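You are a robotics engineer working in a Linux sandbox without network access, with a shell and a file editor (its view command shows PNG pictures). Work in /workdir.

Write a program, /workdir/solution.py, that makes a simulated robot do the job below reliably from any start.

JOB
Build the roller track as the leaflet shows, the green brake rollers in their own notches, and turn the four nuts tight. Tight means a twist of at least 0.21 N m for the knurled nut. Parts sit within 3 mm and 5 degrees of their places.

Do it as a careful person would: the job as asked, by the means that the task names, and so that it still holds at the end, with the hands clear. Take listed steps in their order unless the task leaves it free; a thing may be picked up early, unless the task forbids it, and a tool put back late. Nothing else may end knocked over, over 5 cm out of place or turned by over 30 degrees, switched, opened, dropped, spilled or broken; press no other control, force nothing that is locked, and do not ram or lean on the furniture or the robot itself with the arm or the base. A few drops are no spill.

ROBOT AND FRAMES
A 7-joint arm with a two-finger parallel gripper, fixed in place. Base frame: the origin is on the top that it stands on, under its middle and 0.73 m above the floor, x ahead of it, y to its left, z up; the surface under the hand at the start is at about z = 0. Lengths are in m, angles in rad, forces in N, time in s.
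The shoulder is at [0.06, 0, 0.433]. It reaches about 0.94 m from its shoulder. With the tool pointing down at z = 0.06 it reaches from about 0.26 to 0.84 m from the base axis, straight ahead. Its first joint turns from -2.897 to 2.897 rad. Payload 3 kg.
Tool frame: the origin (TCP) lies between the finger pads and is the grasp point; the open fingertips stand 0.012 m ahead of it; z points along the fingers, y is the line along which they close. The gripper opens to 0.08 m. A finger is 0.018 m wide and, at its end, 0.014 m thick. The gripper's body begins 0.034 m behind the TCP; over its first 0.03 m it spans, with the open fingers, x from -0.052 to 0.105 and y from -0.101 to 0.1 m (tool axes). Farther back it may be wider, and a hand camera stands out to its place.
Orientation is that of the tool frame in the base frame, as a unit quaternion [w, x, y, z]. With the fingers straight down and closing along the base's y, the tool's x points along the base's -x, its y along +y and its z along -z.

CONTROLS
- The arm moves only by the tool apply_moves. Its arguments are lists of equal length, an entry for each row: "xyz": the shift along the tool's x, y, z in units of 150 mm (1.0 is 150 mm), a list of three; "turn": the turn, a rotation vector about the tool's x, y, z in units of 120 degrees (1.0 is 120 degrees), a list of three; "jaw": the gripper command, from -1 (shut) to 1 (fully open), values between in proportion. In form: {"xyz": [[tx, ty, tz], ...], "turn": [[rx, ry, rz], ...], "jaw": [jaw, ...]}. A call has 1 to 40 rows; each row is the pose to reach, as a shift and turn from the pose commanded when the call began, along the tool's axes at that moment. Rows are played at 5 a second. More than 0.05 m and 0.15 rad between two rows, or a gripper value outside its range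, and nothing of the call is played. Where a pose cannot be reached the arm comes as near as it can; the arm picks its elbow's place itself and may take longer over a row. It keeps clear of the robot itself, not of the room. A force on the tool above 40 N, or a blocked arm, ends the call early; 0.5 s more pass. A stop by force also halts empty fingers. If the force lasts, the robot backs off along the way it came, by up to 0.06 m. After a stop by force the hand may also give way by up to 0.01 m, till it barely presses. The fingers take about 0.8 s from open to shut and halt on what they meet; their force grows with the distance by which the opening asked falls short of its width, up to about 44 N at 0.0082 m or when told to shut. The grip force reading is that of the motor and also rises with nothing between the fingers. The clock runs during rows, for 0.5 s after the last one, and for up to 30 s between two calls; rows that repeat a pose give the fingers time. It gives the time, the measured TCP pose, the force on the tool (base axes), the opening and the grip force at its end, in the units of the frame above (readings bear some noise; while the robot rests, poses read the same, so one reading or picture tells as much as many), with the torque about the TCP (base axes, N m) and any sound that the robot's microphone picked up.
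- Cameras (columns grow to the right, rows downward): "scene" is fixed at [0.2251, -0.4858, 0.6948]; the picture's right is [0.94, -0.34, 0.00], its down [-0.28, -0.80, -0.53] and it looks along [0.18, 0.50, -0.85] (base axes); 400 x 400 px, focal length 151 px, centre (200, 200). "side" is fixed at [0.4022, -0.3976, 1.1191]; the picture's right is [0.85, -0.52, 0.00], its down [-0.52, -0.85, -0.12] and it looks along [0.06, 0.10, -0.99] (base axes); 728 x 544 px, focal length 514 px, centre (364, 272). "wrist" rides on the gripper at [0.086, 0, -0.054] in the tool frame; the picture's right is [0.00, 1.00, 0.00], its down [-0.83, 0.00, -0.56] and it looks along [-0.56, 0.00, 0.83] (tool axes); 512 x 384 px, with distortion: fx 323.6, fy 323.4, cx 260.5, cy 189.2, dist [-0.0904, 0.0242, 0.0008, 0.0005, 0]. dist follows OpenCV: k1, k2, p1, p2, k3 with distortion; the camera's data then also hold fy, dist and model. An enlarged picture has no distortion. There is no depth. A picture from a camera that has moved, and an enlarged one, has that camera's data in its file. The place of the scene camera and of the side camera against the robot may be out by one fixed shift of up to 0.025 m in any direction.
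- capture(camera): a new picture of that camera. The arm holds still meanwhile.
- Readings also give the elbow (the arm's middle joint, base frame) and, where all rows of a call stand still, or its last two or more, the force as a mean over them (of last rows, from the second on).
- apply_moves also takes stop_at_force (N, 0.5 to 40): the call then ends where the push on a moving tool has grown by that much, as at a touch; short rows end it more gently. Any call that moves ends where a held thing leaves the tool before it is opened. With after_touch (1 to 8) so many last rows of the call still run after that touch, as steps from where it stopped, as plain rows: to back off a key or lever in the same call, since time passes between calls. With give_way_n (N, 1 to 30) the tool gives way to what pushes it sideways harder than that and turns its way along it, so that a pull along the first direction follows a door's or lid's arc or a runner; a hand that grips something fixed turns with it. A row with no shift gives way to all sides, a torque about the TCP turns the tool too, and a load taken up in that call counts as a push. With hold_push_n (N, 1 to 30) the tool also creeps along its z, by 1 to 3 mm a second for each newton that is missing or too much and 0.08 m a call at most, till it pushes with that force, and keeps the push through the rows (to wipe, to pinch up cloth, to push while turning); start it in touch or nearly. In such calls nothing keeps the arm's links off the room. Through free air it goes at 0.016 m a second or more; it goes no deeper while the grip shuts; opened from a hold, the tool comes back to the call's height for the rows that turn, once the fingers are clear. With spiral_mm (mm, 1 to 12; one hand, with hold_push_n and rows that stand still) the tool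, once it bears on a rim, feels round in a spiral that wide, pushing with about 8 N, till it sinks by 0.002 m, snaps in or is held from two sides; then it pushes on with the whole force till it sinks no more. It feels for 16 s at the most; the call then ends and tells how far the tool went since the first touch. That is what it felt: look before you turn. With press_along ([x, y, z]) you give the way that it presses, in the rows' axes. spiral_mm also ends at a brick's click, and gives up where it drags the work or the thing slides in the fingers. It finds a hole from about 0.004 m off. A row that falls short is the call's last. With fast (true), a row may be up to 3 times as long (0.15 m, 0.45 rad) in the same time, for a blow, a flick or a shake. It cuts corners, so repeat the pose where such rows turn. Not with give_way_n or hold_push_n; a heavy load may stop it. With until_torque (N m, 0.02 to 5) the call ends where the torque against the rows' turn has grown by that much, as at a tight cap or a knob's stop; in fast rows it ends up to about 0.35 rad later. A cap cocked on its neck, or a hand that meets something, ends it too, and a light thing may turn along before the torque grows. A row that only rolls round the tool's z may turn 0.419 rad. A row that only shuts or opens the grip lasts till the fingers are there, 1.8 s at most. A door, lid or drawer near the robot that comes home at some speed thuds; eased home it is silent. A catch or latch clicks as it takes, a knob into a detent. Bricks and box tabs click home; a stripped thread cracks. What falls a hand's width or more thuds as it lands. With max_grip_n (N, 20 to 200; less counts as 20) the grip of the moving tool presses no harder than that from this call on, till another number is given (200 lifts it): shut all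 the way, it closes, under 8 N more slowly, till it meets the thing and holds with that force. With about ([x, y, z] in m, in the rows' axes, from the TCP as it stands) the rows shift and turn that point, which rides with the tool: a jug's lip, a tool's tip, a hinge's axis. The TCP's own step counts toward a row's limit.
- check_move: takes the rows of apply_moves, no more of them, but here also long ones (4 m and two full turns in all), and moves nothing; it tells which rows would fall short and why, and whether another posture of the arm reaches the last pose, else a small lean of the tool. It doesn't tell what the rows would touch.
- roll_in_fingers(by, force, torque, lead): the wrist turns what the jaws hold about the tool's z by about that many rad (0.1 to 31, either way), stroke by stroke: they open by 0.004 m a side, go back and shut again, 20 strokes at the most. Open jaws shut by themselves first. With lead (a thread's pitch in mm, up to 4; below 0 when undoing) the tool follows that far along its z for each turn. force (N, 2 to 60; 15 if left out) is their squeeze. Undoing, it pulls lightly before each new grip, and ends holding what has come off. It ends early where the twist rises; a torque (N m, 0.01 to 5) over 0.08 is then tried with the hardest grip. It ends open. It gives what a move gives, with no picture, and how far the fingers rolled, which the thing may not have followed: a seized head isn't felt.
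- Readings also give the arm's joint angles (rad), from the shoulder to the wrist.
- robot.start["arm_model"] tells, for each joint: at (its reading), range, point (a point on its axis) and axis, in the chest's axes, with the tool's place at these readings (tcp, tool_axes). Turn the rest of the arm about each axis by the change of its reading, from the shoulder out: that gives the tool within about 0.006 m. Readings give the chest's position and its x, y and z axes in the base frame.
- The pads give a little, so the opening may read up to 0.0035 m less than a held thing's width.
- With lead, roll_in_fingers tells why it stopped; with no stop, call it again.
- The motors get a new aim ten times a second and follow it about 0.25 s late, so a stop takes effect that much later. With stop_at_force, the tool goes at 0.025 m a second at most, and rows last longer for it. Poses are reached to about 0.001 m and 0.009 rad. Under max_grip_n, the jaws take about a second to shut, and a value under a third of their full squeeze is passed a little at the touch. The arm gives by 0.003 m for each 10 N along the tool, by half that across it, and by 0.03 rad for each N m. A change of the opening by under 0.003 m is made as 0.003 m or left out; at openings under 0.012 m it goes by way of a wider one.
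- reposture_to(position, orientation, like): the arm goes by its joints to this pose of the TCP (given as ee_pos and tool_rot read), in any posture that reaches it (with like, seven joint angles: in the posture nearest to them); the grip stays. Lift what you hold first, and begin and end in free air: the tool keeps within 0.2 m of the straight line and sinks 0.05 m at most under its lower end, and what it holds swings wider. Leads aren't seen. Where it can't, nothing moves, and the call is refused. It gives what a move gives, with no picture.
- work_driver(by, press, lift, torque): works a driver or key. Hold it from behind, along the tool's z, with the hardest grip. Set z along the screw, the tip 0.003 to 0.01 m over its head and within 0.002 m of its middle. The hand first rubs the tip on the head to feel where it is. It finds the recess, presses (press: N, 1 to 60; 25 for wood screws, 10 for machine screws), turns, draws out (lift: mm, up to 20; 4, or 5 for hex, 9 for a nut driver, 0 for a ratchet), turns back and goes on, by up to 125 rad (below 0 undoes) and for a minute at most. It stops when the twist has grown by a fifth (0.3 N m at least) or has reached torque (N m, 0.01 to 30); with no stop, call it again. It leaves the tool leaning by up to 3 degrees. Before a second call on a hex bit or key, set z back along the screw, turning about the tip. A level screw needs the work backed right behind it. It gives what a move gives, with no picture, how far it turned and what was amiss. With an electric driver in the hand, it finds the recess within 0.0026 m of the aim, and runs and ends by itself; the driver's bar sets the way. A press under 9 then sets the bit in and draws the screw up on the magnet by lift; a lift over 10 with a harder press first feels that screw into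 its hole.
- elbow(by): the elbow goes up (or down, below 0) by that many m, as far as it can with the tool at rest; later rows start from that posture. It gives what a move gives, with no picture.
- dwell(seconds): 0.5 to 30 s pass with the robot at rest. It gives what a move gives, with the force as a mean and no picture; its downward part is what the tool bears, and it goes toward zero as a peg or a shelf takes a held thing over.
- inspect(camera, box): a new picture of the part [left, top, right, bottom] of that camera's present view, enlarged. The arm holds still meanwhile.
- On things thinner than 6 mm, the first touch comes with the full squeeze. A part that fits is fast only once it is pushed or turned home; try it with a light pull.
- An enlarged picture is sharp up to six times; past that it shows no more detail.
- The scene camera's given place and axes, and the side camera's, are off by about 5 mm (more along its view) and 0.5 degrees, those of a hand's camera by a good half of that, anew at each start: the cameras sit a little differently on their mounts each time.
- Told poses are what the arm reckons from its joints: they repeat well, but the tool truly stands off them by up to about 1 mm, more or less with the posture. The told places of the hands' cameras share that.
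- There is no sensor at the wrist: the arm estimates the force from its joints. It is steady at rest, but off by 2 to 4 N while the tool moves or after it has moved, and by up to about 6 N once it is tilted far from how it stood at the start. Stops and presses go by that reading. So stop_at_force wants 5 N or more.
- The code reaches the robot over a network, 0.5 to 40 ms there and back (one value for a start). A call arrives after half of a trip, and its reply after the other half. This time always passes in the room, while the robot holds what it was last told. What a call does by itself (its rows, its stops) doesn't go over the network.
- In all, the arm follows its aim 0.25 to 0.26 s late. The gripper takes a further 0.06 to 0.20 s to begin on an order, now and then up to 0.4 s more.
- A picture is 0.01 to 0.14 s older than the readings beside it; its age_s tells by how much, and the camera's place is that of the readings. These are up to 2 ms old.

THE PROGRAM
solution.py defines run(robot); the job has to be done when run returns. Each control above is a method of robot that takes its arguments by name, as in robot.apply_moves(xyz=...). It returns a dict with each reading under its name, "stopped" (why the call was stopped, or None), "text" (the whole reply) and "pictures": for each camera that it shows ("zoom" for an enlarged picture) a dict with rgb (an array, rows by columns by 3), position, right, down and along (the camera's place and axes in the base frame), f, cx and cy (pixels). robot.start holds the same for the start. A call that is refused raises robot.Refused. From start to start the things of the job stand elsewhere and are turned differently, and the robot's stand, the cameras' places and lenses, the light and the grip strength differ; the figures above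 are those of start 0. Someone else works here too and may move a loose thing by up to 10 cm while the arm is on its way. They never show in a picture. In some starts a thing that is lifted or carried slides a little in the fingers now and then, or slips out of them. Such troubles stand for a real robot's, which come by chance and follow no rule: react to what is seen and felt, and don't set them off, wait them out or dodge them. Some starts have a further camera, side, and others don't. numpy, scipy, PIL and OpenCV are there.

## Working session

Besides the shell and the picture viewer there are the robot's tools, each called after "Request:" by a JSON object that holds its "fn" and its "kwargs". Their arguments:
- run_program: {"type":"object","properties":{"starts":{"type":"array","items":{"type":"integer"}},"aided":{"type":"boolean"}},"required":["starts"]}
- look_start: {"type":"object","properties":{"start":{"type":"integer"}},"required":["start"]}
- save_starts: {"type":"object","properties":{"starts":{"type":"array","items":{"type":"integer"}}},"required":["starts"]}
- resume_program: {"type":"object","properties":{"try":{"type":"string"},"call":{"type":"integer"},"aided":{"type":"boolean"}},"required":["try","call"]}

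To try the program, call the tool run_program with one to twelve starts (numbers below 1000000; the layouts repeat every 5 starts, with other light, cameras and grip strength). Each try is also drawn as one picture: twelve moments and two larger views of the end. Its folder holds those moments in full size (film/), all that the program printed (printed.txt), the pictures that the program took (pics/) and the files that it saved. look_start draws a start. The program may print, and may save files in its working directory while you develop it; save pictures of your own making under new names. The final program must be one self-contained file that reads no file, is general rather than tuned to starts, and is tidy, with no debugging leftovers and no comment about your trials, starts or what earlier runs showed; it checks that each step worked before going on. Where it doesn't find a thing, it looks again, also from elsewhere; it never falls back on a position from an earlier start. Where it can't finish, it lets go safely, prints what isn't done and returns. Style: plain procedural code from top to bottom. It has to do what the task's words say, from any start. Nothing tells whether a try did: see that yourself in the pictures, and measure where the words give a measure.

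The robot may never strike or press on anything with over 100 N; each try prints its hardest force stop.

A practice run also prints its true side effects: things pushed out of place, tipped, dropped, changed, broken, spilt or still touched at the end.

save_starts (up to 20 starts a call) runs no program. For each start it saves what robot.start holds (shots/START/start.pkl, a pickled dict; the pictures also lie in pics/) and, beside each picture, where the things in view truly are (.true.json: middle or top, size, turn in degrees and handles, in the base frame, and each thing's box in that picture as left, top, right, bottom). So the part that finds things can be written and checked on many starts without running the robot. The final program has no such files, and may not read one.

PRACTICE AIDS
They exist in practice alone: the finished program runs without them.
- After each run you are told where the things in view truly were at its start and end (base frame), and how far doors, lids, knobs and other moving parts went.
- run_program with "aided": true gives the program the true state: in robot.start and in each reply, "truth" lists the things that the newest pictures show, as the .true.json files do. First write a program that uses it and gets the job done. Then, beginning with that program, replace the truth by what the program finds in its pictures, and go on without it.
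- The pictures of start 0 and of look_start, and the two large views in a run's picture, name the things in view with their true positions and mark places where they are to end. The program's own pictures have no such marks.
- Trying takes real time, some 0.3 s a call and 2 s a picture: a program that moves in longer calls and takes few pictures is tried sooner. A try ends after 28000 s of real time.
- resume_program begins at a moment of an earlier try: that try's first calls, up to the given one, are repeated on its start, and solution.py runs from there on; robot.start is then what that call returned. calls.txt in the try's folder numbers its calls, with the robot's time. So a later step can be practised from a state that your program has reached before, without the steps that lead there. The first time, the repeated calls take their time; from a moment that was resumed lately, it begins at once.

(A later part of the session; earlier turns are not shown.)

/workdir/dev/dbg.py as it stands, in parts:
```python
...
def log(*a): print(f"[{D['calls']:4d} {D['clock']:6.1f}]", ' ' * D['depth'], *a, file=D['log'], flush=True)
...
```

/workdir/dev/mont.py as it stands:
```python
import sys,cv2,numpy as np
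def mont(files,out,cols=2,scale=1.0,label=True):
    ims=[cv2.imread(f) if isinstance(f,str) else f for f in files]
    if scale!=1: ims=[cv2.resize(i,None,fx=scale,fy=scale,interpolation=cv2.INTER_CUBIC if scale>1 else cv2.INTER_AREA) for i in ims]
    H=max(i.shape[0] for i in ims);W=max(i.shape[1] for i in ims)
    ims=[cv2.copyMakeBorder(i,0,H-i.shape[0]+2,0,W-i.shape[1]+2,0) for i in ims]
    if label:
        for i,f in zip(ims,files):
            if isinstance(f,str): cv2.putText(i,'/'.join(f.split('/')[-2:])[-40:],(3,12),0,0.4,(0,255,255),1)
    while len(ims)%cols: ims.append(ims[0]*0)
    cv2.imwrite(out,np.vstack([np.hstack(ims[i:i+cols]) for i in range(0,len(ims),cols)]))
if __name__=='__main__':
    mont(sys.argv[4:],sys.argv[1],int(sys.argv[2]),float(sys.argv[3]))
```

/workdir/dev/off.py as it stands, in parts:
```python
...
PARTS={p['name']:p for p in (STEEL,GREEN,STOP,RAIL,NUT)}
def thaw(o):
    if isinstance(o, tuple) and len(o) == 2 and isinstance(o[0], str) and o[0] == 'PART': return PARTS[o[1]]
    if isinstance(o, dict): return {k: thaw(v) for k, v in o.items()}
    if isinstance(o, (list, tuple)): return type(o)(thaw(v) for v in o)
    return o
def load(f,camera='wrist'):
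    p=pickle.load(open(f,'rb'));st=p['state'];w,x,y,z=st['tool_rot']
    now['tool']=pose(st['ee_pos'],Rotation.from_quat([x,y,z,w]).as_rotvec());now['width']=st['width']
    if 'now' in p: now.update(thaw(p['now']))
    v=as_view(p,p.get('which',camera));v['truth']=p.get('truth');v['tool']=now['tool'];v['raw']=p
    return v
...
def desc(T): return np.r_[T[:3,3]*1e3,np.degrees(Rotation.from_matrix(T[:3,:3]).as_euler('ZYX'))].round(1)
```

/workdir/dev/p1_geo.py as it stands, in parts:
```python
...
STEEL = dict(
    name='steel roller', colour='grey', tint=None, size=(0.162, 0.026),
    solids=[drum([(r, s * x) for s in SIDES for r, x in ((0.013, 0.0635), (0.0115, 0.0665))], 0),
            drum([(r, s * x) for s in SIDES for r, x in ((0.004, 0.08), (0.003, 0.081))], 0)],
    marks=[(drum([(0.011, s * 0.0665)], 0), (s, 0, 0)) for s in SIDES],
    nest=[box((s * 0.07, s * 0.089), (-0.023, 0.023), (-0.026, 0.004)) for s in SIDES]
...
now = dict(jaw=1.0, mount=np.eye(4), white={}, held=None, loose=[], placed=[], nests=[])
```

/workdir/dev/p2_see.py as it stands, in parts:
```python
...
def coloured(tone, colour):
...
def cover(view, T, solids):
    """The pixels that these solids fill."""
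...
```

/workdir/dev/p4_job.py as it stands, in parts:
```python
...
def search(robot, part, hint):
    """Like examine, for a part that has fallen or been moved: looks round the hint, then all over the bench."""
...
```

```bash
cd /workdir; cat dev/p4_job.py
```

```text
# ---------------------------------------------------------------- finding things

# Views of the bench: the point looked at (along the frame and behind it), the distance and the tilt.
NEAR_VIEWS = [(0.33, -0.07, 0.4, 0.45), (0, -0.05, 0.45, 0.45), (-0.3, -0.05, 0.33, 0), (-0.46, -0.1, 0.33, 0)]
FAR_VIEWS = [(-0.37, -0.3, 0.42, 0.45), (0, -0.35, 0.42, 0.45), (0.25, -0.28, 0.4, 0.45), (0, 0.05, 0.3, 0.2)]


def on_bench(along, back, height=0.0):
    return apply(bench(), (along, back, height))


def look_at(robot, target, away, yaw, tilt=0.0):
    """A picture of a target, from as near to the place asked for as the leaflet and the arm's reach allow."""
    tool = viewpoint(target, away, yaw, tilt)
    while clearance(apply(tool, HAND), leaflet()) < 0.015:
        tool = pose(-0.005 * bench()[:3, 1]) @ tool
    travel(robot, within_reach(tool))
    untwist(robot)
    return look(robot)


def frames_in(view):
    return [raised(between(*guess), -0.02) for guess in guesses(view, FRAME, 0.02, [])]


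def find_frame(robot):
    """Finds the frame and, from several sides of it, calibrates the hand camera."""
    hints = [T[:3, 3] for T in frames_in(look(robot, 'scene'))]
    sweep = [np.array([np.cos(a), np.sin(a), 0]) * 0.55 for a in (-0.4, -1.0, 0.2, 0.8)]
    sides = ((0.08, 0.3, -2.3, 0.3), (-0.05, 0.24, -QUARTER, 0), (0.1, 0.22, 0, 0), (-0.11, 0.22, 0, 0))
    for place in hints + sweep:
        tool = within_reach(viewpoint(place, 0.45, QUARTER, 0.45))
        move(robot, *[raised(T, max(0.0, 0.38 - T[2, 3])) for T in (now['tool'], tool)])
        views = [look(robot)]
        for rough in frames_in(views[0]):
            now['frame'], agreement = fit(views[:1], FRAME, rough, (0.03, 0.03, 0.01, 0, 0, 0.1))
            if agreement < 0.5:
                continue
            now['ahead'] = heading(now['frame']) % np.pi - QUARTER
            now['ahead'] += np.pi if now['ahead'] < YAWS[1] - np.pi else 0
            for along, away, turn, tilt in sides:
                views.append(look_at(robot, on_bench(along, 0, 0.03), away, now['ahead'] + turn, tilt))
            flips = [level((*now['frame'][:2, 3], 0), heading(now['frame']) + turn) for turn in (0, np.pi)]
            best = max(flips, key=lambda T: calibrate(views, T)[1])
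            now['frame'], agreement = calibrate(views, best)
            if agreement > 0.8:
                return True
            now['mount'] = np.eye(4)
            break
    return False


def read_leaflet(robot):
    """The notches of the green rollers, counted from the end stop."""
    for along, back, away, turn in ((0, 0.23, 0.42, 0), (0.15, 0.2, 0.36, 0.2), (-0.15, 0.2, 0.36, -0.2), (0.3, 0.3, 0.5, -0.5)):
        view = look_at(robot, on_bench(along, back, 0.12), away, now['ahead'] + turn)
        for uv in drawings(view)[:4]:
            notches = read_drawing(look_closer(robot, view, uv))
            if notches:
                return notches
    return None


def survey(robot):
    """Looks over the bench for the loose parts."""
    for along, back, away, tilt in NEAR_VIEWS:
        take_stock(look_at(robot, on_bench(along, back), away, now['ahead'], tilt), [STEEL, GREEN, STOP, RAIL, NUT])


def loose(part):
    return [T for kind, T in now['loose'] if kind is part]


def forget(part, T):
    now['loose'] = [(kind, U) for kind, U in now['loose'] if kind is not part or not overlap(part, T, U)]


def next_of(part):
    """The loose part to fetch next: from the frame outward, those near the robot late and fallen ones last."""
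    def rank(T):
        return not at_rest(part, T), distance(T, now['frame']) - 0.5 * norm(T[:2, 3] - SHOULDER[:2])
    return min(loose(part), key=rank, default=None)


def turned_for_hand(part, T, liked):
    """Of the poses that look the same for a part, the one that the hand takes best, facing near liked."""
    turns = [liked - heading(T)] if part is NUT else [0, np.pi]
    options = [T @ level((0, 0, 0), turn) for turn in turns]
    return min(options, key=lambda U: abs(heading(U) - liked) + (0 if YAWS[0] < heading(U) < YAWS[1] else 9))


def overlook(robot, part, T, side=None):
    """A picture of a whole part from above its near end and to one side of it."""
    T = turned_for_hand(part, level(T[:3, 3], heading(T)), now['ahead'] - (0 if part is NUT else 0.7))
    if side is None:
        to_frame, to_robot = np.sign(apply(inv(T), [now['frame'][:3, 3], SHOULDER])[:, 1])
        side = -0.05 * to_frame if part is RAIL else 0.09 * to_frame if part is STOP else -0.04 * to_robot
    eye = apply(T, (-part['size'][0] / 2 - 0.045, side, max(0.18, 0.6 * part['size'][0])))
    return look_at(robot, eye, 0, heading(T))


def locate(robot, part, hint):
    """The pose of a part that lies near the hint as it was laid out, and a close picture of it."""
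    for _ in range(3):
        view = overlook(robot, part, hint)
        forget(part, hint)
        known = loose(part)
        take_stock(view, [part])
        new = [T for T in loose(part) if not any(overlap(part, T, U) for U in known)]
        if not new:
            break
        found = min(new, key=lambda T: distance(T, hint))
        if distance(found, hint) < 0.025 and in_sight(view, ends(part, found)):
            forget(part, found)
            now['nests'].append((part, found))
            return found, [view]
        hint = found
    return None, None


def examine(robot, part, hint):
    """The pose of a part that may lie anyhow near the hint, and pictures of it from above and from both sides."""
    length = part['size'][0]
    for _ in range(3):
        views = [overlook(robot, part, hint, side * (0.055 + 0.1 * length)) for side in (-1, 0, 1)]
        found = detect_astray(views, part, hint, 0.05 + length / 4, 0.45)
        if not found:
            break
        if distance(found[0], hint) < 0.04 and any(in_sight(view, ends(part, found[0])) for view in views):
            return found[0], views
        hint = found[0]
    return None, None


def search(robot, part, hint):
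    """Like examine, for a part that has fallen or been moved: looks round the hint, then all over the bench."""
    hint = level((*hint[:2, 3], np.median(part['heights'])))
    aims = [(hint[:3, 3], 0.28 + part['size'][0] / 2, now['ahead'] + turn, 0) for turn in (0, -1.2)]
    aims += [(on_bench(along, back), away, now['ahead'], tilt) for along, back, away, tilt in NEAR_VIEWS + FAR_VIEWS]
    for aim_at in aims:
        sightings = detect_astray([look_at(robot, *aim_at)], part, hint, 1.5, 0.35)[:3]
        for sighting in sorted(sightings, key=lambda T: distance(T, hint)):
            found, views = examine(robot, part, sighting)
            if found is not None:
                return found, views
    return None, None


# ---------------------------------------------------------------- picking up and setting down

def in_fingers(part, held):
    """A held part's pose in the tool's axes, centred and squared by the fingers."""
    axis = held[:3, 2] if part is NUT else held[:3, 0] * -np.sign(held[0, 0])
    pitch = np.arctan2(-axis[0], -axis[2]) if part is NUT else np.arctan2(axis[2], -axis[0])
    return pose(held[:3, 3] * (1, 0, 1)) @ DOWN @ pose(turn=(0, pitch, 0))


def upright_tilt(held):
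    """The hand's tilt that brings a held nut as near to upright as it can, and the nut's tilt then."""
    pitch = np.arctan2(-held[0, 2], -held[2, 2])
    tilt = np.clip(-pitch, -0.5, 0.8)
    return tilt, abs(pitch + tilt)


def nut_grips(T):
    """The ways to take a nut; steep ones reach in under the robot's stand, or turn a fallen nut over."""
    turns = np.radians(np.arange(0, 360, 5 if abs(T[2, 2]) > 0.95 else 180))
    for yaw, tilt in itertools.product(np.arctan2(T[1, 2], T[0, 2]) + turns, both_ways(0.15, 0.3, 0.4, 0.5, 0.6) + [0.7, 0.8]):
        for short in (0.004, 0.008, 0.0105) if abs(tilt) > 0.2 else [0]:
            place = apply(level(T[:3, 3], yaw), (short * np.sign(tilt), 0, NUT['rise'] + 0.004 * abs(tilt)))
            tool = hand(place, yaw, tilt)
            yield 2 * abs(tilt) + 50 * short + 6 * max(0.3, upright_tilt(inv(tool) @ T)[1]), tool


def long_grips(part, T):
    """The ways to take any other part: a roller at a slant, a rail off its middle."""
    leans, tilts, shifts, lifts = [0], [0], [0], [0]
    if is_roller(part):
        leans, tilts, lifts = both_ways(0.12, 0.25, 0.38, 0.46, 0.54), both_ways(0.12, 0.2, 0.28), (0, 0.004, 0.0065)
    if part is RAIL:
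        shifts, lifts = both_ways(0.02, 0.036, 0.05, 0.07), (0, 0.003)
    for turn, lean, tilt, shift, lift in itertools.product((0, np.pi), leans, tilts, shifts, lifts):
        tool = T @ level((shift, 0, lift), turn) @ pose(turn=(lean, 0, 0)) @ hand((0, 0, part['rise']), 0, tilt)
        yield abs(lean) + 2 * abs(tilt) + 3 * abs(shift) + 7000 * lift ** 2, tool


def room_for(tool, opening, around):
    """How far the hand stays from these obstacles."""
    around = near(tool, around, 0.15) + BENCH_TOP
    fingers = dots(finger_solids(opening), 0.008)
    return min(clearance(apply(tool, HAND), around) - 0.002, clearance(apply(tool, fingers), around))


def handiest(robot, options, width, around):
    """Of (cost, tool's pose) options, the best that has room and can be reached, and the opening for it."""
    ranked = []
    for cost, tool in options:
        if YAWS[0] < facing(tool) < YAWS[1]:
            cost += strain(tool) + 0.05 * abs(facing(tool) - now['ahead'] + 0.4)
            for spare, room in itertools.product((0.012, 0.007, 0.004), (0.002, 0, -0.003)):
                ranked.append((cost + 0.0006 / spare - 60 * room, tool, width + spare, room))
    refused = []
    for _, tool, opening, room in sorted(ranked, key=lambda option: option[0]):
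        if len(refused) < 150 and not any(tool is other for other in refused) and room_for(tool, opening, around + STAND) > room:
            if reachable(robot, backed(tool, 0.035), tool):
                return tool, opening
            refused.append(tool)
    return None, None


def pick(robot, part, expected, views):
    """Takes a located part, after a last look from just above it; tells whether the fingers have it."""
    around = obstacles()
    options = nut_grips(expected) if part is NUT else long_grips(part, expected)
    goal, opening = handiest(robot, options, part['size'][1], around)
    if goal is None or not travel(robot, backed(goal, 0.035)):
        return False
    if span(goal) > 0.68:
        note(robot.elbow(by=0.1))
    if at_rest(part, expected):
        start = level((*expected[:2, 3], part['rest']), heading(expected))
        T, agreement = fit([look(robot)], part, start, np.multiply(part['play'], (1, 1, 0, 1, 0, 1)), around, 0.006)
    else:
        T, agreement = fit(views + [look(robot)], part, expected, part['stray'], around, 0.004)
        T = supported(part, T)
    if agreement < (0.35 if distance(T, expected) < 0.004 else 0.6):
        return False
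    goal = pose(T[:3, 3] - expected[:3, 3]) @ goal if part is NUT else T @ inv(expected) @ goal
    jaws(robot, opening)
    settle(robot, backed(goal, 0.03))
    deeper = max(0.0, (inv(goal) @ T)[2, 3] - part['rise']) if is_roller(part) else 0.0
    move(robot, backed(goal, -deeper), step=0.004, stop_at_force=9)
    if distance(now['tool'], backed(goal, -deeper)) < 0.004 + deeper:
        jaws(robot, 0)
        now['held'] = dict(part=part, pose=in_fingers(part, inv(now['tool']) @ T))
        if holding():
            move(robot, raised(now['tool'], 0.012), backed(raised(now['tool'], 0.012), 0.02))
        if holding():
            return True
        now['held'] = None
        jaws(robot, max(opening, now['width'] + 0.006))
    move(robot, backed(now['tool'], 0.035))
    return False


def let_go(robot):
    """Opens the fingers just enough, and draws them straight out."""
    part = now['held']['part']
    jaws(robot, part['size'][1] + (0.004 if is_roller(part) else 0.009))
    now['held'] = None
    move(robot, backed(now['tool'], 0.03), step=0.015)
    jaws(robot, 0.08)


def resting_places():
    """The ways to set the held part down: into an empty nest, or upright on the free bench where the rails lay."""
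    part, held = now['held']['part'], now['held']['pose']
    body, around = dots(part['solids'], 0.01), obstacles()
    turns = np.arange(0, 2 * np.pi, np.pi / 4 if part is NUT else np.pi)
    for kind, T in now['nests'] + now['loose']:
        T, usable = level((*T[:2, 3], kind['rest']), heading(T)), at_rest(kind, T)
        if usable and part['nest'] and kind['size'] == part['size'] and not any(overlap(part, T, U) for U in loose(kind)):
            yield from ((0, T @ level((0, 0, 0), turn) @ inv(held)) for turn in turns)
        if usable and kind is RAIL:
            for along, across, turn in itertools.product(both_ways(0.06, 0.12), both_ways(0.025, 0.05), turns):
                tool = hand(apply(T, (along, across, 0)), heading(T) + turn, upright_tilt(held)[0])
                tool = raised(tool, -apply(tool @ held, np.vstack(part['solids']))[:, 2].min())
                if clearance(apply(tool @ held, body), around) > 0.03:
                    yield 1 + abs(np.sin(turn)) + abs(norm(tool[:2, 3]) - 0.55) + 4 * abs(across), tool


def set_down(robot):
    """Sets the held part down where it can be gripped anew, and tells where it is left."""
    part = now['held']['part']
    goal = handiest(robot, resting_places(), part['size'][1], obstacles())[0]
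    if goal is None:
        goal = raised(now['tool'], -now['tool'][2, 3])
    elif travel(robot, raised(goal, part['entry'] + 0.01)) and holding():
        settle(robot, raised(goal, part['entry'] + 0.01))
    if holding():
        lower(robot, goal[2, 3] - 0.003, step=0.002)
    place = now['tool'] @ now['held']['pose']
    let_go(robot)
    return place


def roll_over(robot):
    """Rolls the rail under the hand over one edge, with a fingertip pressed on its top near that edge."""
    jaws(robot, 0.045)
    edge = level((*now['tool'][:2, 3], 0), facing(now['tool'])) @ pose((0, 0.009, 0))
    tips = [apply(edge @ pose(turn=(-turn, 0, 0)), (0, -0.0035, 0.02)) for turn in np.linspace(0, 1.2, 13)]
    arc = [hand(tip, heading(edge)) @ pose((0, -now['width'] / 2, -0.01)) for tip in tips]
    if settle(robot, raised(arc[0], 0.008)):
        move(robot, *arc, step=0.002)
    jaws(robot, 0.06)
    move(robot, raised(now['tool'], 0.04), step=0.015)


# ---------------------------------------------------------------- putting in

def see_held(view):
    """Measures how the held part has slid or swung in the fingers."""
    part = now['held']['part']
    expected = now['tool'] @ now['held']['pose']
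    for sunk, pitch in itertools.product((0, 0.01), both_ways(0.15, 0.3)):
        T, agreement = fit([view], part, raised(expected, -sunk) @ pose(turn=(0, pitch, 0)), part['slide'], slack=0.008)
        if agreement > 0.55:
            shift, turn = difference(expected, T)
            if max(norm(shift), 0.06 * norm(turn)) > part['blur']:
                now['held']['pose'] = inv(now['tool']) @ T
            return


def aim(view, seat):
    """The tool's pose that puts the held part into its seat, by a picture of both."""
    see_held(view)
    held = now['held']
    in_front = obstacles()[len(FRAME['solids']):] + blocks(now['tool'] @ held['pose'], held['part']['solids'])
    frame, agreement = fit([view], FRAME, now['frame'], (0.0002, 0.0002, 0, 0, 0, 0.0003), in_front, 0.002)
    return (frame if agreement > 0.6 else now['frame']) @ seat @ inv(held['pose'])


def feel_in(robot, part, height):
    """Presses lightly and feels round for the seat; a rail with one end on its stud swings about that end."""
    press = dict(hold_push_n=12, press_along=(-now['tool'][2, :3]).tolist())
    if part is not RAIL or now['tool'][2, 3] > height + 0.025:
        move(robot, now['tool'], now['tool'], spiral_mm=3 if part is RAIL else 6, **press)
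    if part is RAIL and holding() and now['tool'][2, 3] > height + part['drop']:
        see_held(look(robot))
        holes = apply(now['tool'] @ now['held']['pose'], [mark.mean(0) for mark, _ in part['marks']])
        pivot = holes[holes[:, 2].argmin()]
        turns = np.repeat([1, 2, 1, 0, -1, -2, -1, 0], 3) * 0.009
        move(robot, *[level(pivot, turn) @ pose(-pivot) @ now['tool'] for turn in turns], **press)


def insert(robot, seat):
    """Carries the held part to a seat, given in the frame's axes, and lowers it in."""
    part = now['held']['part']
    liked = now['ahead'] - (QUARTER if part is RAIL else 0)
    seat = inv(now['frame']) @ turned_for_hand(part, now['frame'] @ seat, liked)
    for _ in range(3 if part is RAIL else 2):
        if not travel(robot, within_reach(over(now['frame'] @ seat @ inv(now['held']['pose'])))) or not holding():
            return False
        goal = aim(look(robot), seat)
        above = raised(goal, part['entry'] + 0.004)
        if not move(robot, above, step=0.005, stop_at_force=15) and settle(robot, above):
            lower(robot, goal[2, 3] - part['drop'] - 0.002)
            if holding() and now['tool'][2, 3] > goal[2, 3] + part['drop']:
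                feel_in(robot, part, goal[2, 3])
            off = now['tool'][:3, 3] - goal[:3, 3]
            square = part is NUT or abs(facing(now['tool']) - facing(goal)) < 0.025
            if holding() and abs(off[2]) < part['drop'] and norm(off[:2]) < 0.006 and square:
                return True
        if not holding():
            return False
        if move(robot, raised(now['tool'], above[2, 3] - now['tool'][2, 3]), step=0.004, stop_at_force=20) and part is NUT:
            return holding()
    return False


def sits_right(robot, part, seat):
    """Checks in a picture, and failing that from farther off, that a part lies in its seat."""
    goal = now['frame'] @ seat
    play = (0.0005, 0.0005, 0.005, 0, 0, 0) if part is NUT else (0 if part is RAIL else 0.003, 0.003, 0.003, 0, 0.03, 0.03)
    others = [block for block in obstacles() if part is not NUT or clearance(goal[None, :3, 3], [block]) > 0]
    for afar in (part is STOP, True):
        view = overlook(robot, part, goal) if afar else look(robot)
        T, agreement = fit([view], dict(part, tint=None) if part is NUT else part, goal, play, others, 0.003)
        shift, turn = difference(goal, T)
        if agreement > 0.5 and np.abs(shift).max() < (0.0025 if part is NUT else 0.004) and norm(turn) < 0.05:
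            return True
    return False


def stroke_at(seat):
    """The hand's headings at both ends of a stroke; beside the end stop the fingers have room to one side only."""
    along, across = seat[:2, 3]
    if along < 0:
        return now['ahead'] + SWING, now['ahead'] - SWING
    middle = now['ahead'] - np.sign(across) * (SWING / 2 + 0.05)
    return middle + SWING / 2, middle - SWING / 2


def spin(robot, stroke):
    """One quick stroke with a light grip, for a nut that still runs freely."""
    turns = np.linspace(0, stroke, 2 + int(stroke / 0.4)).tolist()
    rows = [(turn, 0.023) for turn in turns + turns[-1:]] + [(turn, 0.036) for turn in turns[::-1] + turns[:1]]
    note(robot.apply_moves(xyz=[[0, 0, 0]] * len(rows), jaw=[jaw_for(opening) for _, opening in rows],
                           turn=[[0, 0, turn / np.radians(120)] for turn, _ in rows]))


def tighten(robot, seat):
    """Runs a nut down its stud till the twist has twice risen past what is asked, then turns it with the full grip.

    Tells whether the fingers found a nut there, and whether the twist was felt.
    """
    first, last = stroke_at(seat)
    start = hand(apply(now['frame'] @ seat, (0, 0, 0.008)), first)
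    now['held'] = None
    jaws(robot, 0.036)
    felt = 0
    for turned in np.arange(0, 80, first - last):
        move(robot, start)
        if distance(now['tool'], start) > 0.002:
            settle(robot, start)
        if distance(now['tool'], start) > 0.004:
            continue
        if turned < 0.77 * 2 * np.pi * THREAD / PITCH:
            spin(robot, first - last)
            continue
        reply = note(robot.roll_in_fingers(by=first - last, force=20, torque=1.1 * TIGHT, lead=1000 * PITCH))
        felt += 'twist' in (reply['stopped'] or '')
        if felt == 2 or now['width'] < 0.02:
            break
    move(robot, start)
    settle(robot, start)
    jaws(robot, 0)
    there = now['width'] > 0.02
    if there:
        move(robot, *[now['tool'] @ pose(turn=(0, 0, turn)) for turn in np.linspace(0.04, 0.4, 10)])
    jaws(robot, 0.036)
    move(robot, raised(now['tool'], 0.03), step=0.015)
    jaws(robot, 0.08)
    return there, felt == 2


def find(robot, part, lost):
    """The pose of the part to fetch, and pictures of it: the one that was lost at a place, or else the next."""
    found, views = search(robot, part, lost) if lost is not None else (None, None)
    hint = next_of(part) if found is None else None
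    if hint is not None:
        found, views = locate(robot, part, hint)
    if found is None and lost is None:
        found, views = search(robot, part, now['frame'] if hint is None else hint)
    return found, views


def install(robot, part, seat):
    """Fetches a part of this kind and fits it; what is lost on the way is looked for and fetched again."""
    goal, lost = now['frame'] @ seat, None
    for attempt in range(12):
        now['held'] = None
        jaws(robot, 0.08)
        lost, views = find(robot, part, lost)
        if lost is None:
            return False
        if not pick(robot, part, lost, views):
            if attempt % 4 == 3:
                now['loose'].append((part, lost))
                lost = None
            continue
        on_side = part is RAIL and now['width'] < 0.0184
        steep = part is NUT and now['held']['pose'][2, 2] > -0.98
        if on_side or steep or not insert(robot, raised(seat, THREAD if part is NUT else 0)):
            lost = set_down(robot) if holding() else now['tool'] @ now['held']['pose']
            if on_side and lost[2, 3] < 0.013:
                roll_over(robot)
            continue
        lost = goal
        if part is NUT:
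            there, tight = tighten(robot, seat)
            if there:
                seated = sits_right(robot, part, seat)
                now['placed'].append((part, goal))
                return tight and seated
        else:
            let_go(robot)
            if sits_right(robot, part, seat):
                now['placed'].append((part, goal))
                return True
    return False


# ---------------------------------------------------------------- the job

def steps(greens):
    """The leaflet's steps, each a list of parts with their seats in the frame's axes."""
    order = range(8) if max(greens) >= 3 else range(7, -1, -1)
    rollers = [(GREEN if k in greens else STEEL, level((NOTCHES[k], 0, 0.036), QUARTER)) for k in order]
    stop = [(STOP, level((SLOT, 0, 0.049), QUARTER))]
    rails = [(RAIL, level((0, s * 0.081, WALL_TOP + 0.009))) for s in SIDES]
    rails.sort(key=lambda rail: -(inv(bench()) @ now['frame'] @ rail[1])[1, 3])
    nuts = [(NUT, level((x, y, 0.071))) for x, y in STUDS]
    return [rollers + stop, rails, nuts]


def build(robot):
    """Does the job, and tells what is left undone."""
    if not find_frame(robot):
        return ['everything, as the frame was not found']
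    greens = read_leaflet(robot)
    if greens is None:
        return ['everything, as the leaflet could not be read']
    survey(robot)
    undone = []
    for step in steps(greens):
        blocked = bool(undone)
        undone += [part['name'] for part, seat in step if blocked or not install(robot, part, seat)]
    travel(robot, within_reach(hand(on_bench(0, -0.12, 0.25), now['ahead'])))
    return undone


def run(robot):
    note(robot.start)
    now['shapes'] = {camera: shot['rgb'].shape[:2] for camera, shot in robot.start['pictures'].items()}
    try:
        undone = build(robot)
    except robot.Refused as refusal:
        undone = [f'all that follows a refused call ({refusal})']
        if holding():
            set_down(robot)
    print('Not done: ' + ', '.join(undone) if undone else 'The track is built and its nuts are tight.')
```

```bash
cd /workdir; cat dev/dbg.py; cat dev/t_d.py; cat build.sh; cat lg; cat dev/sub.py; cat dev/show.py; ls dev; ls runs | tail -30
```

```text
# ================================================================ DEV ONLY
import pickle, base64, time, traceback
np.set_printoptions(precision=4, suppress=True, linewidth=170)
PARTS = {p['name']: p for p in (STEEL, GREEN, STOP, RAIL, NUT)}
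D = dict(n=0, calls=0, clock=0, truth={}, log=open('log.txt', 'w'), depth=0, t0=time.time())
def desc(T): return None if T is None else np.r_[T[:3,3]*1e3,np.degrees(Rotation.from_matrix(T[:3,:3]).as_euler('ZYX'))].round(1).tolist()
def log(*a): print(f"[{D['calls']:4d} {D['clock']:6.1f}]", ' ' * D['depth'], *a, file=D['log'], flush=True)
def freeze(o):
    if isinstance(o, dict):
        if 'solids' in o: return ('PART', o['name'])
        return {k: freeze(v) for k, v in o.items() if k != 'reply'}
    if isinstance(o, (list, tuple)): return type(o)(freeze(v) for v in o)
    return o
def thaw(o):
    if isinstance(o, tuple) and len(o) == 2 and isinstance(o[0], str) and o[0] == 'PART': return PARTS[o[1]]
    if isinstance(o, dict): return {k: thaw(v) for k, v in o.items()}
    if isinstance(o, (list, tuple)): return type(o)(thaw(v) for v in o)
    return o
def brief(o):
    if isinstance(o, np.ndarray): return str(desc(o)) if o.shape == (4, 4) else str(o.round(4).tolist()) if o.size < 8 else 'arr'
    if isinstance(o, dict): return o['name'] if 'solids' in o else f"view{o.get('n')}" if 'tone' in o else 'dict'
    if isinstance(o, (list, tuple)): return '(' + ', '.join(brief(v) for v in o[:8]) + ')'
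    if isinstance(o, (float, np.floating)): return f'{o:.4g}'
    return '' if isinstance(o, Spy) else str(o)
class Spy:
    def __init__(s, robot): s.r = robot; s.start = robot.start; s.Refused = robot.Refused
    def __getattr__(s, name):
        def call(**kw):
            try: r = getattr(s.r, name)(**kw)
            except s.Refused as e: log('REFUSED', name, str(e)[:200]); raise
            D['calls'] += 1
            if 'left the tool' in str(r.get('stopped')): print(D['calls'], 'DROP', now['held'] and now['held']['part']['name'], r['ee_pos'])
            D['calls'] += 0; D['clock'] = r.get('clock', D['clock']); D['reply'] = r
            if 'joint angles' in r and abs(r['joint angles'][4]) > D.get('j5', (0,))[0]: D['j5'] = (abs(r['joint angles'][4]), D['calls'])
            if r.get('truth') is not None: D['truth'] = r['truth']
            if name in ('apply_moves', 'roll_in_fingers', 'reposture_to', 'dwell', 'elbow'):
                opts = {k: v for k, v in kw.items() if k not in ('xyz', 'turn', 'jaw')}
                snd = [l for l in r['text'].split('\n') if 'sound' in l.lower() or 'heard' in l.lower()]
                w, x, y, z = r['tool_rot']; T = pose(r['ee_pos'], Rotation.from_quat([x, y, z, w]).as_rotvec())
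                log('.', name[:5], len(kw.get('xyz', [])), opts or '', desc(T @ DOWN), 'w', r['width'], 'F', r['ft_force'], 'q', np.round(r['joint angles'], 1).tolist() if len(kw.get('xyz', [])) > 4 or name != 'apply_moves' else '', r['stopped'] or '', r.get('fingers rolled', ''), *snd)
            return r
        return call
_as_view = as_view
def as_view(shot, camera):
    v = _as_view(shot, camera); D['n'] += 1; v['n'] = D['n']
    if now['held'] and D['truth']:
        H = now['tool'] @ now['held']['pose']
        t = min(D['truth'], key=lambda t: norm(np.array(t['centre']) - H[:3, 3]))
        log('truth held', t['name'], 'minus belief', ((np.array(t['centre']) - H[:3, 3]) * 1e3).round(1).tolist(), 'yaw', t['yaw'], 'tilt', t.get('tilt'))
    T = now['tool']; x, y, z, w = Rotation.from_matrix(T[:3, :3]).as_quat()
    pickle.dump(dict(shot, state=dict(ee_pos=T[:3, 3], tool_rot=[w, x, y, z], width=now['width']), truth=D['truth'], which=camera, now=freeze(now)), open(f"v{D['n']:03d}.pkl", 'wb'))
    log('view', D['n'], camera)
    return v
def trace(name):
    f = globals().get(name)
    if f is None: return
    def g(*a, **k):
        loud = name not in QUIET
        if name == 'install': pickle.dump(freeze(now), open(f"s{D['calls']:04d}.state", 'wb'))
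        if loud: log(name, brief(a))
        D['depth'] += 1
        try: r = f(*a, **k)
        finally: D['depth'] -= 1
        if name == 'take_stock': log('stock', brief(a), [(p['name'][:5], [int(round(v)) for v in desc(T)[:4]]) for p, T in now['loose'] if p in a[1]] if False else '; '.join(f"{p['name'][:5]} {[int(round(v)) for v in desc(T)[:4]]}" for p, T in now['loose'] if any(p is q for q in a[1])))
        elif name == 'fit':
            if D.get('stack', [''])[-1] not in ('detect', 'see_held', 'detect_astray'): log('fit', brief(a[:3]), '->', brief(r))
        elif name == 'see_held': log('held', desc(now['tool'] @ now['held']['pose']), 'in', desc(DOWN @ now['held']['pose']))
        elif name == 'handiest': log('handiest', r[0] is not None and desc(r[0] @ DOWN), r[1])
        elif name != 'detect': log('<-', name, brief(r))
        if name in SHOW and r is False: D['bad'] = D.get('bad', 0) + 1
        if D.get('bad', 0) > globals().get('MAXBAD', 6): D['bad'] = 0; raise RuntimeError('too many failures')
        if name in SHOW and not (r is True or (name == 'tighten' and all(r)) or name == 'read_leaflet'): print(f"{D['calls']} {name} {brief(a)[3:45]} -> {brief(r)[:30]}")
        return r
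    def h(*a, **k):
        st = D.setdefault('stack', [''])
        if name == 'fit': return g(*a, **k)
        st.append(name)
        try: return g(*a, **k)
        finally: st.pop()
    globals()[name] = h
QUIET = ('fit', 'take_stock', 'detect', 'calibrate', 'see_held', 'aim', 'settle', 'read_drawing', 'handiest')
SHOW = ('search', 'set_down', 'feel_in', 'find_frame', 'read_leaflet', 'install', 'pick', 'insert', 'tighten', 'sits_right')
for _n in 'find_frame read_leaflet read_drawing calibrate survey locate search examine detect_astray pick handiest aim insert feel_in set_down sits_right tighten install fit take_stock detect see_held'.split(): trace(_n)
_run = run
def run(robot):
    spy = Spy(robot)
    try:
        if 'trial' in globals(): trial(spy)
        else: _run(spy)
    except Exception:
        traceback.print_exc(file=D['log']); print(traceback.format_exc().strip().split('\n')[-1][:200])
    print('clock', D['clock'], 'calls', D['calls'], 'views', D['n'], 'real', round(time.time() - D['t0']), 'j5', D.get('j5'))
    D['log'].flush()
def begin(robot):
    note(robot.start); now['shapes'] = dict(wrist=(384, 512), scene=(400, 400))
    if 'STATE' in globals():
        now.update(thaw(pickle.loads(base64.b64decode(STATE)))); note(robot.start)
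# drop test: lets the part go once per install, at a random row of the carry
MAXBAD = 1000
DROP = dict(armed=False, kinds=globals().get('KINDS', ('steel roller', 'green roller', 'rail', 'nut', 'end stop')))
_travel = travel
def travel(robot, goal):
    if DROP['armed'] and now['held'] is not None and D['stack'][-1] == 'insert':
        DROP['armed'] = False
        rows = rows_through(now['tool'], route(goal), 0.04)
        k = int(min(len(rows) - 1, DROP['rng'].integers(0, 8) if DROP['rng'].random() < .7 else DROP['rng'].integers(0, len(rows))))
        rows = rows[:k + 2]
        kw = as_rows(now['tool'], rows)
        kw['jaw'] = [-1 if i < k else jaw_for(now['width'] + 0.01) for i in range(len(rows))]
        note(robot.apply_moves(**kw))
        move(robot, now['tool'], now['tool'], now['tool'])
        log('TESTDROP', k, desc(rows[k]))
        DROP['last'] = (D['calls'], [int(v) for v in desc(rows[k])[:3]])
        if not holding(): return False
    return _travel(robot, goal)
def nearest_truth(T):
    t = min(D['truth'], key=lambda t: norm(np.array(t['centre']) - T[:3, 3]))
    return t['name'][:5], (np.array(t['centre']) * 1e3).astype(int).tolist(), int(t['yaw']), t.get('tilt'), ((np.array(t['centre']) - T[:3, 3]) * 1e3).round().astype(int).tolist()
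_search = search
def search(robot, part, hint):
    found, views = _search(robot, part, hint)
    log('FOUND', None if found is None else (desc(found), nearest_truth(found)))
    DROP['found'].append(None if found is None else nearest_truth(found)[1:])
    return found, views
SHOW = ()
def trial(robot):
    begin(robot)
    DROP['rng'] = np.random.default_rng(int(time.time() * 1000) % 100000)
    if 'STATE' not in globals(): find_frame(robot); survey(robot)
    todo = sum(steps([1, 4]), [])[len(now['placed']):]
    for part, seat in todo:
        if part['name'] == globals().get('UPTO'): break
        DROP.update(armed=part['name'] in DROP['kinds'], found=[], last=None)
        ok = install(robot, part, seat)
        if DROP['last'] or not ok: log('RESULT', part['name'], ok, DROP['last'], len(DROP['found']), DROP['found'][:3])
        if not ok: print('FAILED', part['name'], DROP['last'], D['calls']); break
#!/bin/bash
# build.sh [dbg [trial.py [statefile]]]
cd /workdir
cat dev/p1_geo.py dev/p2_see.py dev/p3_move.py dev/p4_job.py > solution.py
if [ "$1" = dbg ]; then cat dev/dbg.py >> solution.py
  [ -n "$2" ] && cat "$2" >> solution.py
  [ -n "$3" ] && echo "STATE = '$(base64 -w0 $3)'" >> solution.py
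fi
python3 -m pyflakes solution.py 2>/dev/null | head; python3 -c "import ast;ast.parse(open('solution.py').read())"
#!/bin/bash
# lg run from to [width]
awk -v a=$2 -v b=$3 '{n=substr($0,2,4)+0; if (substr($0,1,1)=="[" && n>=a && n<=b) print}' /workdir/runs/$1*/log.txt | sed -e 's/, /,/g' -e 's/the force on the tool changed.*/TOUCH/' -e "s/{'stop_at_force': \([0-9]*\)}/s\1/" -e 's/  */ /g' -e "s/ q $//" | cut -c1-${4:-170}
def sub(path, pairs):
    s=open(path).read()
    for a,b in pairs:
        assert s.count(a)==1,(path,a,s.count(a))
        s=s.replace(a,b)
    open(path,'w').write(s)
"""show.py out cols scale run:view[,view] ... : draws logged views with the known things"""
from off import *
out=[]
for a in sys.argv[4:]:
    r,ns=a.split(':');d=glob.glob(f'/workdir/runs/{r}*')[0] if not r.startswith('/') else r
    for n in ns.split(','):
        plain=n.endswith('p');n=int(n.rstrip('p'))
        v=load(f'{d}/v{n:03d}.pkl');im=canvas(v)
        try: nx=thaw(pickle.load(open(f'{d}/v{n+1:03d}.pkl','rb'))['now'])
        except FileNotFoundError: nx=now
        if not plain:
            for p,T in nx['loose']: draw(im,v,p,T,(0,255,0) if p is not GREEN else (255,255,0))
            for p,T in now['placed']: draw(im,v,p,T,(255,0,255))
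            if now['held']: draw(im,v,now['held']['part'],v['tool']@(nx['held'] or now['held'])['pose'],(0,0,255))
        cv2.putText(im,f'{r}:{n}',(3,12),0,.45,(0,255,255),1);out.append(im)
mont(out,'/workdir/v/'+sys.argv[1],int(sys.argv[2]),float(sys.argv[3]))
base.py
cal.pkl
dbg.py
e1.py
e2.py
e3.py
e4.py
e5.py
e6.py
e7.py
e8.py
e9.py
exam.pkl
fit0.py
kin.py
mont.py
mot.py
o1.py
o10.py
o11.py
o12.py
o13.py
o14.py
o15.py
o16.py
o17.py
o18.pkl
o18.py
o19.py
o2.py
o20.py
o21.py
o22.py
o3.py
o4.py
o5.py
o6.py
o7.py
o8.py
o9.py
off.py
old4
old5
old7
p1_geo.py
p2_see.py
p3_move.py
p4_job.py
rollviews.pkl
show.py
sub.py
t.py
t2.py
t3.py
t4.py
t5.py
t6.py
t7.py
t_a.py
t_b.py
t_c.py
t_d.py
t_e.py
t_f.py
t_g.py
t_h.py
t_r.py
t_u.py
t_x.py
tri.py
vis.py
x0.pkl
031_start27
032_start0
033_start29
033_start30
033_start31
033_start32
033_start33
033_start34
033_start35
033_start36
034_start0
035_start0
036_start0
037_start0
038_start1
038_start2
038_start3
038_start4
039_start1
039_start2
039_start3
039_start4
040_start2
041_start2
042_start0
042_start1
042_start2
042_start3
042_start4
043_start2
```

```bash
cd /workdir; cat dev/off.py; for r in 042_start0 042_start1 042_start2 042_start3 042_start4; do echo == $r; grep RESULT runs/$r/log.txt | cut -c1-220; done; du -sh runs; df -h /workdir | tail -1
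```

```text
import sys,pickle,time,glob
sys.path.insert(0,'/workdir/dev')
from mont import mont
for f in ('p1_geo','p2_see','p3_move','p4_job'):
    try: exec(open(f'/workdir/dev/{f}.py').read())
    except FileNotFoundError: pass
np.set_printoptions(precision=4,suppress=True,linewidth=170)
PARTS={p['name']:p for p in (STEEL,GREEN,STOP,RAIL,NUT)}
def thaw(o):
    if isinstance(o, tuple) and len(o) == 2 and isinstance(o[0], str) and o[0] == 'PART': return PARTS[o[1]]
    if isinstance(o, dict): return {k: thaw(v) for k, v in o.items()}
    if isinstance(o, (list, tuple)): return type(o)(thaw(v) for v in o)
    return o
def load(f,camera='wrist'):
    p=pickle.load(open(f,'rb'));st=p['state'];w,x,y,z=st['tool_rot']
    now['tool']=pose(st['ee_pos'],Rotation.from_quat([x,y,z,w]).as_rotvec());now['width']=st['width']
    if 'now' in p: now.update(thaw(p['now']))
    v=as_view(p,p.get('which',camera));v['truth']=p.get('truth');v['tool']=now['tool'];v['raw']=p
    return v
def canvas(v): return np.ascontiguousarray(np.clip(v['rgb'][...,::-1],0,255).astype(np.uint8))
def draw(im,v,part,T,col=(0,255,0),dots=False):
    for s in part['solids']+[m for m,_ in part['marks']]:
        h=silhouette(v,inv(v['camera'])@T,s)
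        if h is not None: cv2.polylines(im,[np.round(h[1]*8).astype(np.int32)],True,col,1,cv2.LINE_AA,3)
    if dots:
        P=edges(v,part,T,3,[])
        for u in P[1][P[3]]: cv2.circle(im,tuple(np.round(u*8).astype(int)),6,(0,0,255),-1,cv2.LINE_AA,3)
    return im
def desc(T): return np.r_[T[:3,3]*1e3,np.degrees(Rotation.from_matrix(T[:3,:3]).as_euler('ZYX'))].round(1)
== 042_start0
[ 388  792.7]  RESULT steel roller False None 1 [None]
== 042_start1
[ 269  356.0]  RESULT end stop False None 1 [None]
== 042_start2
[ 302  373.9]  RESULT rail True (274, [600, -233, 112]) 1 [([729, -345, 9], -3, 0, [1, 1, -2])]
[ 402  599.6]  RESULT rail False (314, [380, -332, 112]) 9 [([358, -344, 9], 8, 0, [1, 1, -1]), ([390, -315, 10], 2, 90, [0, 0, -2]), ([390, -315, 10], 2, 90, [0, 0, -2])]
== 042_start3
[ 333  428.1]  RESULT rail True (279, [638, -278, 112]) 2 [([622, -320, 10], 1, 90, [-3, -1, 0]), ([499, -419, 9], 11, 0, [1, 0, 0])]
[ 372  490.6]  RESULT rail True (347, [286, -370, 112]) 1 [([279, -377, 9], 8, 0, [0, -1, -1])]
[ 466  745.1]  RESULT nut True (384, [198, -325, 106]) 1 [([174, -338, 9], -71, 0, [0, -1, 0])]
[ 560  953.7]  RESULT nut True (478, [23, -282, 106]) 1 [([-4, -290, 9], -92, 0, [0, -1, 0])]
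[ 767 1384.5]  RESULT nut True (572, [20, -223, 62]) 4 [([23, -211, 9], -113, 0, [0, 0, 0]), ([48, -213, 12], -38, 166, [0, -1, 0]), ([189, -417, 13], -84, 90, [0, -1, -1])]
[ 927 1730.2]  RESULT nut True (802, [277, -340, 106]) 2 [([190, -392, 9], 31, 0, [0, -1, 0]), ([278, -343, 9], 35, 0, [0, -1, 0])]
== 042_start4
[ 298  360.9]  RESULT rail True (272, [574, -208, 112]) 1 [([564, -223, 81], 1, 8, [0, 1, -1])]
[ 336  423.9]  RESULT rail True (310, [321, -403, 112]) 1 [([322, -404, 9], 3, 0, [0, 0, -1])]
[ 425  616.5]  RESULT nut True (348, [131, -331, 106]) 1 [([105, -339, 9], -91, 0, [0, 0, 0])]
[ 512  809.9]  RESULT nut True (437, [188, -252, 106]) 1 [([171, -259, 14], -108, 0, [0, 1, 0])]
[ 695 1198.2]  RESULT nut True (524, [122, -269, 106]) 3 [([109, -261, 18], -2, 90, [0, 1, -2]), ([196, -408, 12], 33, 45, [1, 0, 0]), ([377, -401, 9], 25, 0, [1, 0, 0])]
[ 861 1558.8]  RESULT nut True (732, [265, -404, 77]) 2 [([266, -405, 9], -157, 0, [0, 0, 0]), ([266, -405, 9], -157, 0, [0, -1, 0])]
3.5G	runs
/dev/vda        252G  4.9G   77G   6% /
```

View /workdir/start0/pics/000_side.png

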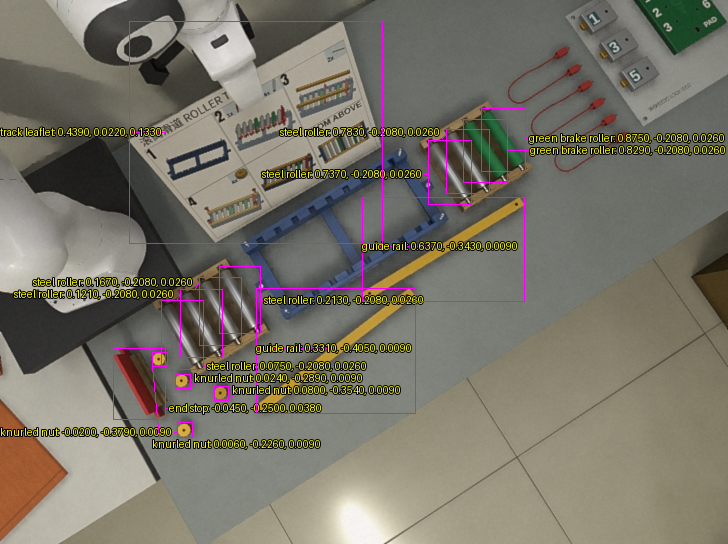

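```bash
cd /workdir/dev; cat > o23.py <<'EOF'
from off import *
def fill(view, part, T):
    inside = cover(view, T, part['solids']) > 0
    return coloured(view['tone'], part['colour'])[inside].mean() if inside.any() else 0
import re
rows=[]
for d in sorted(glob.glob('/workdir/runs/042*'))+sorted(glob.glob('/workdir/runs/033*'))+sorted(glob.glob('/workdir/runs/041*')):
    L=open(d+'/log.txt').read().split('\n')
    last=None
    for l in L:
        m=re.search(r'view (\d+) wrist',l)
        if m: last=int(m.group(1))
        if 'stock' in l and last:
            try:
                v=load(f'{d}/v{last:03d}.pkl')
                nx=thaw(pickle.load(open(f'{d}/v{last+1:03d}.pkl','rb'))['now'])
            except FileNotFoundError: continue
            old=now['loose']
            for p,T in nx['loose']:
                if p is STEEL or any(np.allclose(T,U) for q,U in old): continue
                rows.append((p['name'],round(fill(v,p,T),2),d[-12:],last,desc(T)[:4].astype(int).tolist()))
for name in PARTS:
    r=sorted(x for x in rows if x[0]==name)
    print(name,len(r),np.percentile([x[1] for x in r],[5,25,50]) if r else '')
    for x in r[:6]: print('   ',x)
EOF
python3 o23.py
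```

```text
steel roller 0 
green roller 57 [0.85 0.87 0.87]
    ('green roller', np.float64(0.51), '/033_start31', 9, [842, -202, 25, 103])
    ('green roller', np.float64(0.85), '/033_start29', 10, [829, -207, 25, 89])
    ('green roller', np.float64(0.85), '/033_start32', 11, [826, -207, 24, 89])
    ('green roller', np.float64(0.85), '/033_start32', 11, [873, -208, 25, 89])
    ('green roller', np.float64(0.85), '/033_start32', 28, [829, -209, 27, 90])
    ('green roller', np.float64(0.85), '/033_start33', 10, [829, -205, 25, 89])
end stop 29 [0.364 0.73  0.82 ]
    ('end stop', np.float64(0.29), '/033_start36', 9, [1050, -337, 38, -178])
    ('end stop', np.float64(0.3), 's/042_start1', 7, [1066, -337, 38, 2])
    ('end stop', np.float64(0.46), '/033_start33', 52, [-49, -283, 38, 90])
    ('end stop', np.float64(0.53), '/033_start35', 52, [-47, -293, 38, 92])
    ('end stop', np.float64(0.53), '/033_start36', 61, [-48, -290, 38, 92])
    ('end stop', np.float64(0.67), '/033_start29', 12, [-50, -254, 37, 94])
rail 60 [0.8    0.8275 0.86  ]
    ('rail', np.float64(0.78), '/033_start29', 98, [558, -307, 58, 73])
    ('rail', np.float64(0.79), '/033_start29', 123, [558, -306, 57, 75])
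    ('rail', np.float64(0.8), '/033_start29', 119, [558, -306, 57, 78])
    ('rail', np.float64(0.8), '/033_start33', 11, [287, -375, 9, 8])
    ('rail', np.float64(0.8), '/033_start35', 11, [662, -341, 9, 179])
    ('rail', np.float64(0.8), 's/042_start3', 8, [285, -375, 9, 8])
nut 139 [0.71  0.775 0.81 ]
    ('nut', np.float64(0.69), '/033_start33', 12, [23, -206, 8, 95])
    ('nut', np.float64(0.69), 's/042_start1', 10, [-2, -150, 8, 90])
    ('nut', np.float64(0.7), '/033_start34', 13, [8, -171, 8, 97])
    ('nut', np.float64(0.7), 's/042_start3', 10, [8, -141, 8, 89])
    ('nut', np.float64(0.7), 's/042_start3', 10, [22, -205, 8, 88])
    ('nut', np.float64(0.7), 's/042_start4', 10, [8, -170, 8, 91])
```

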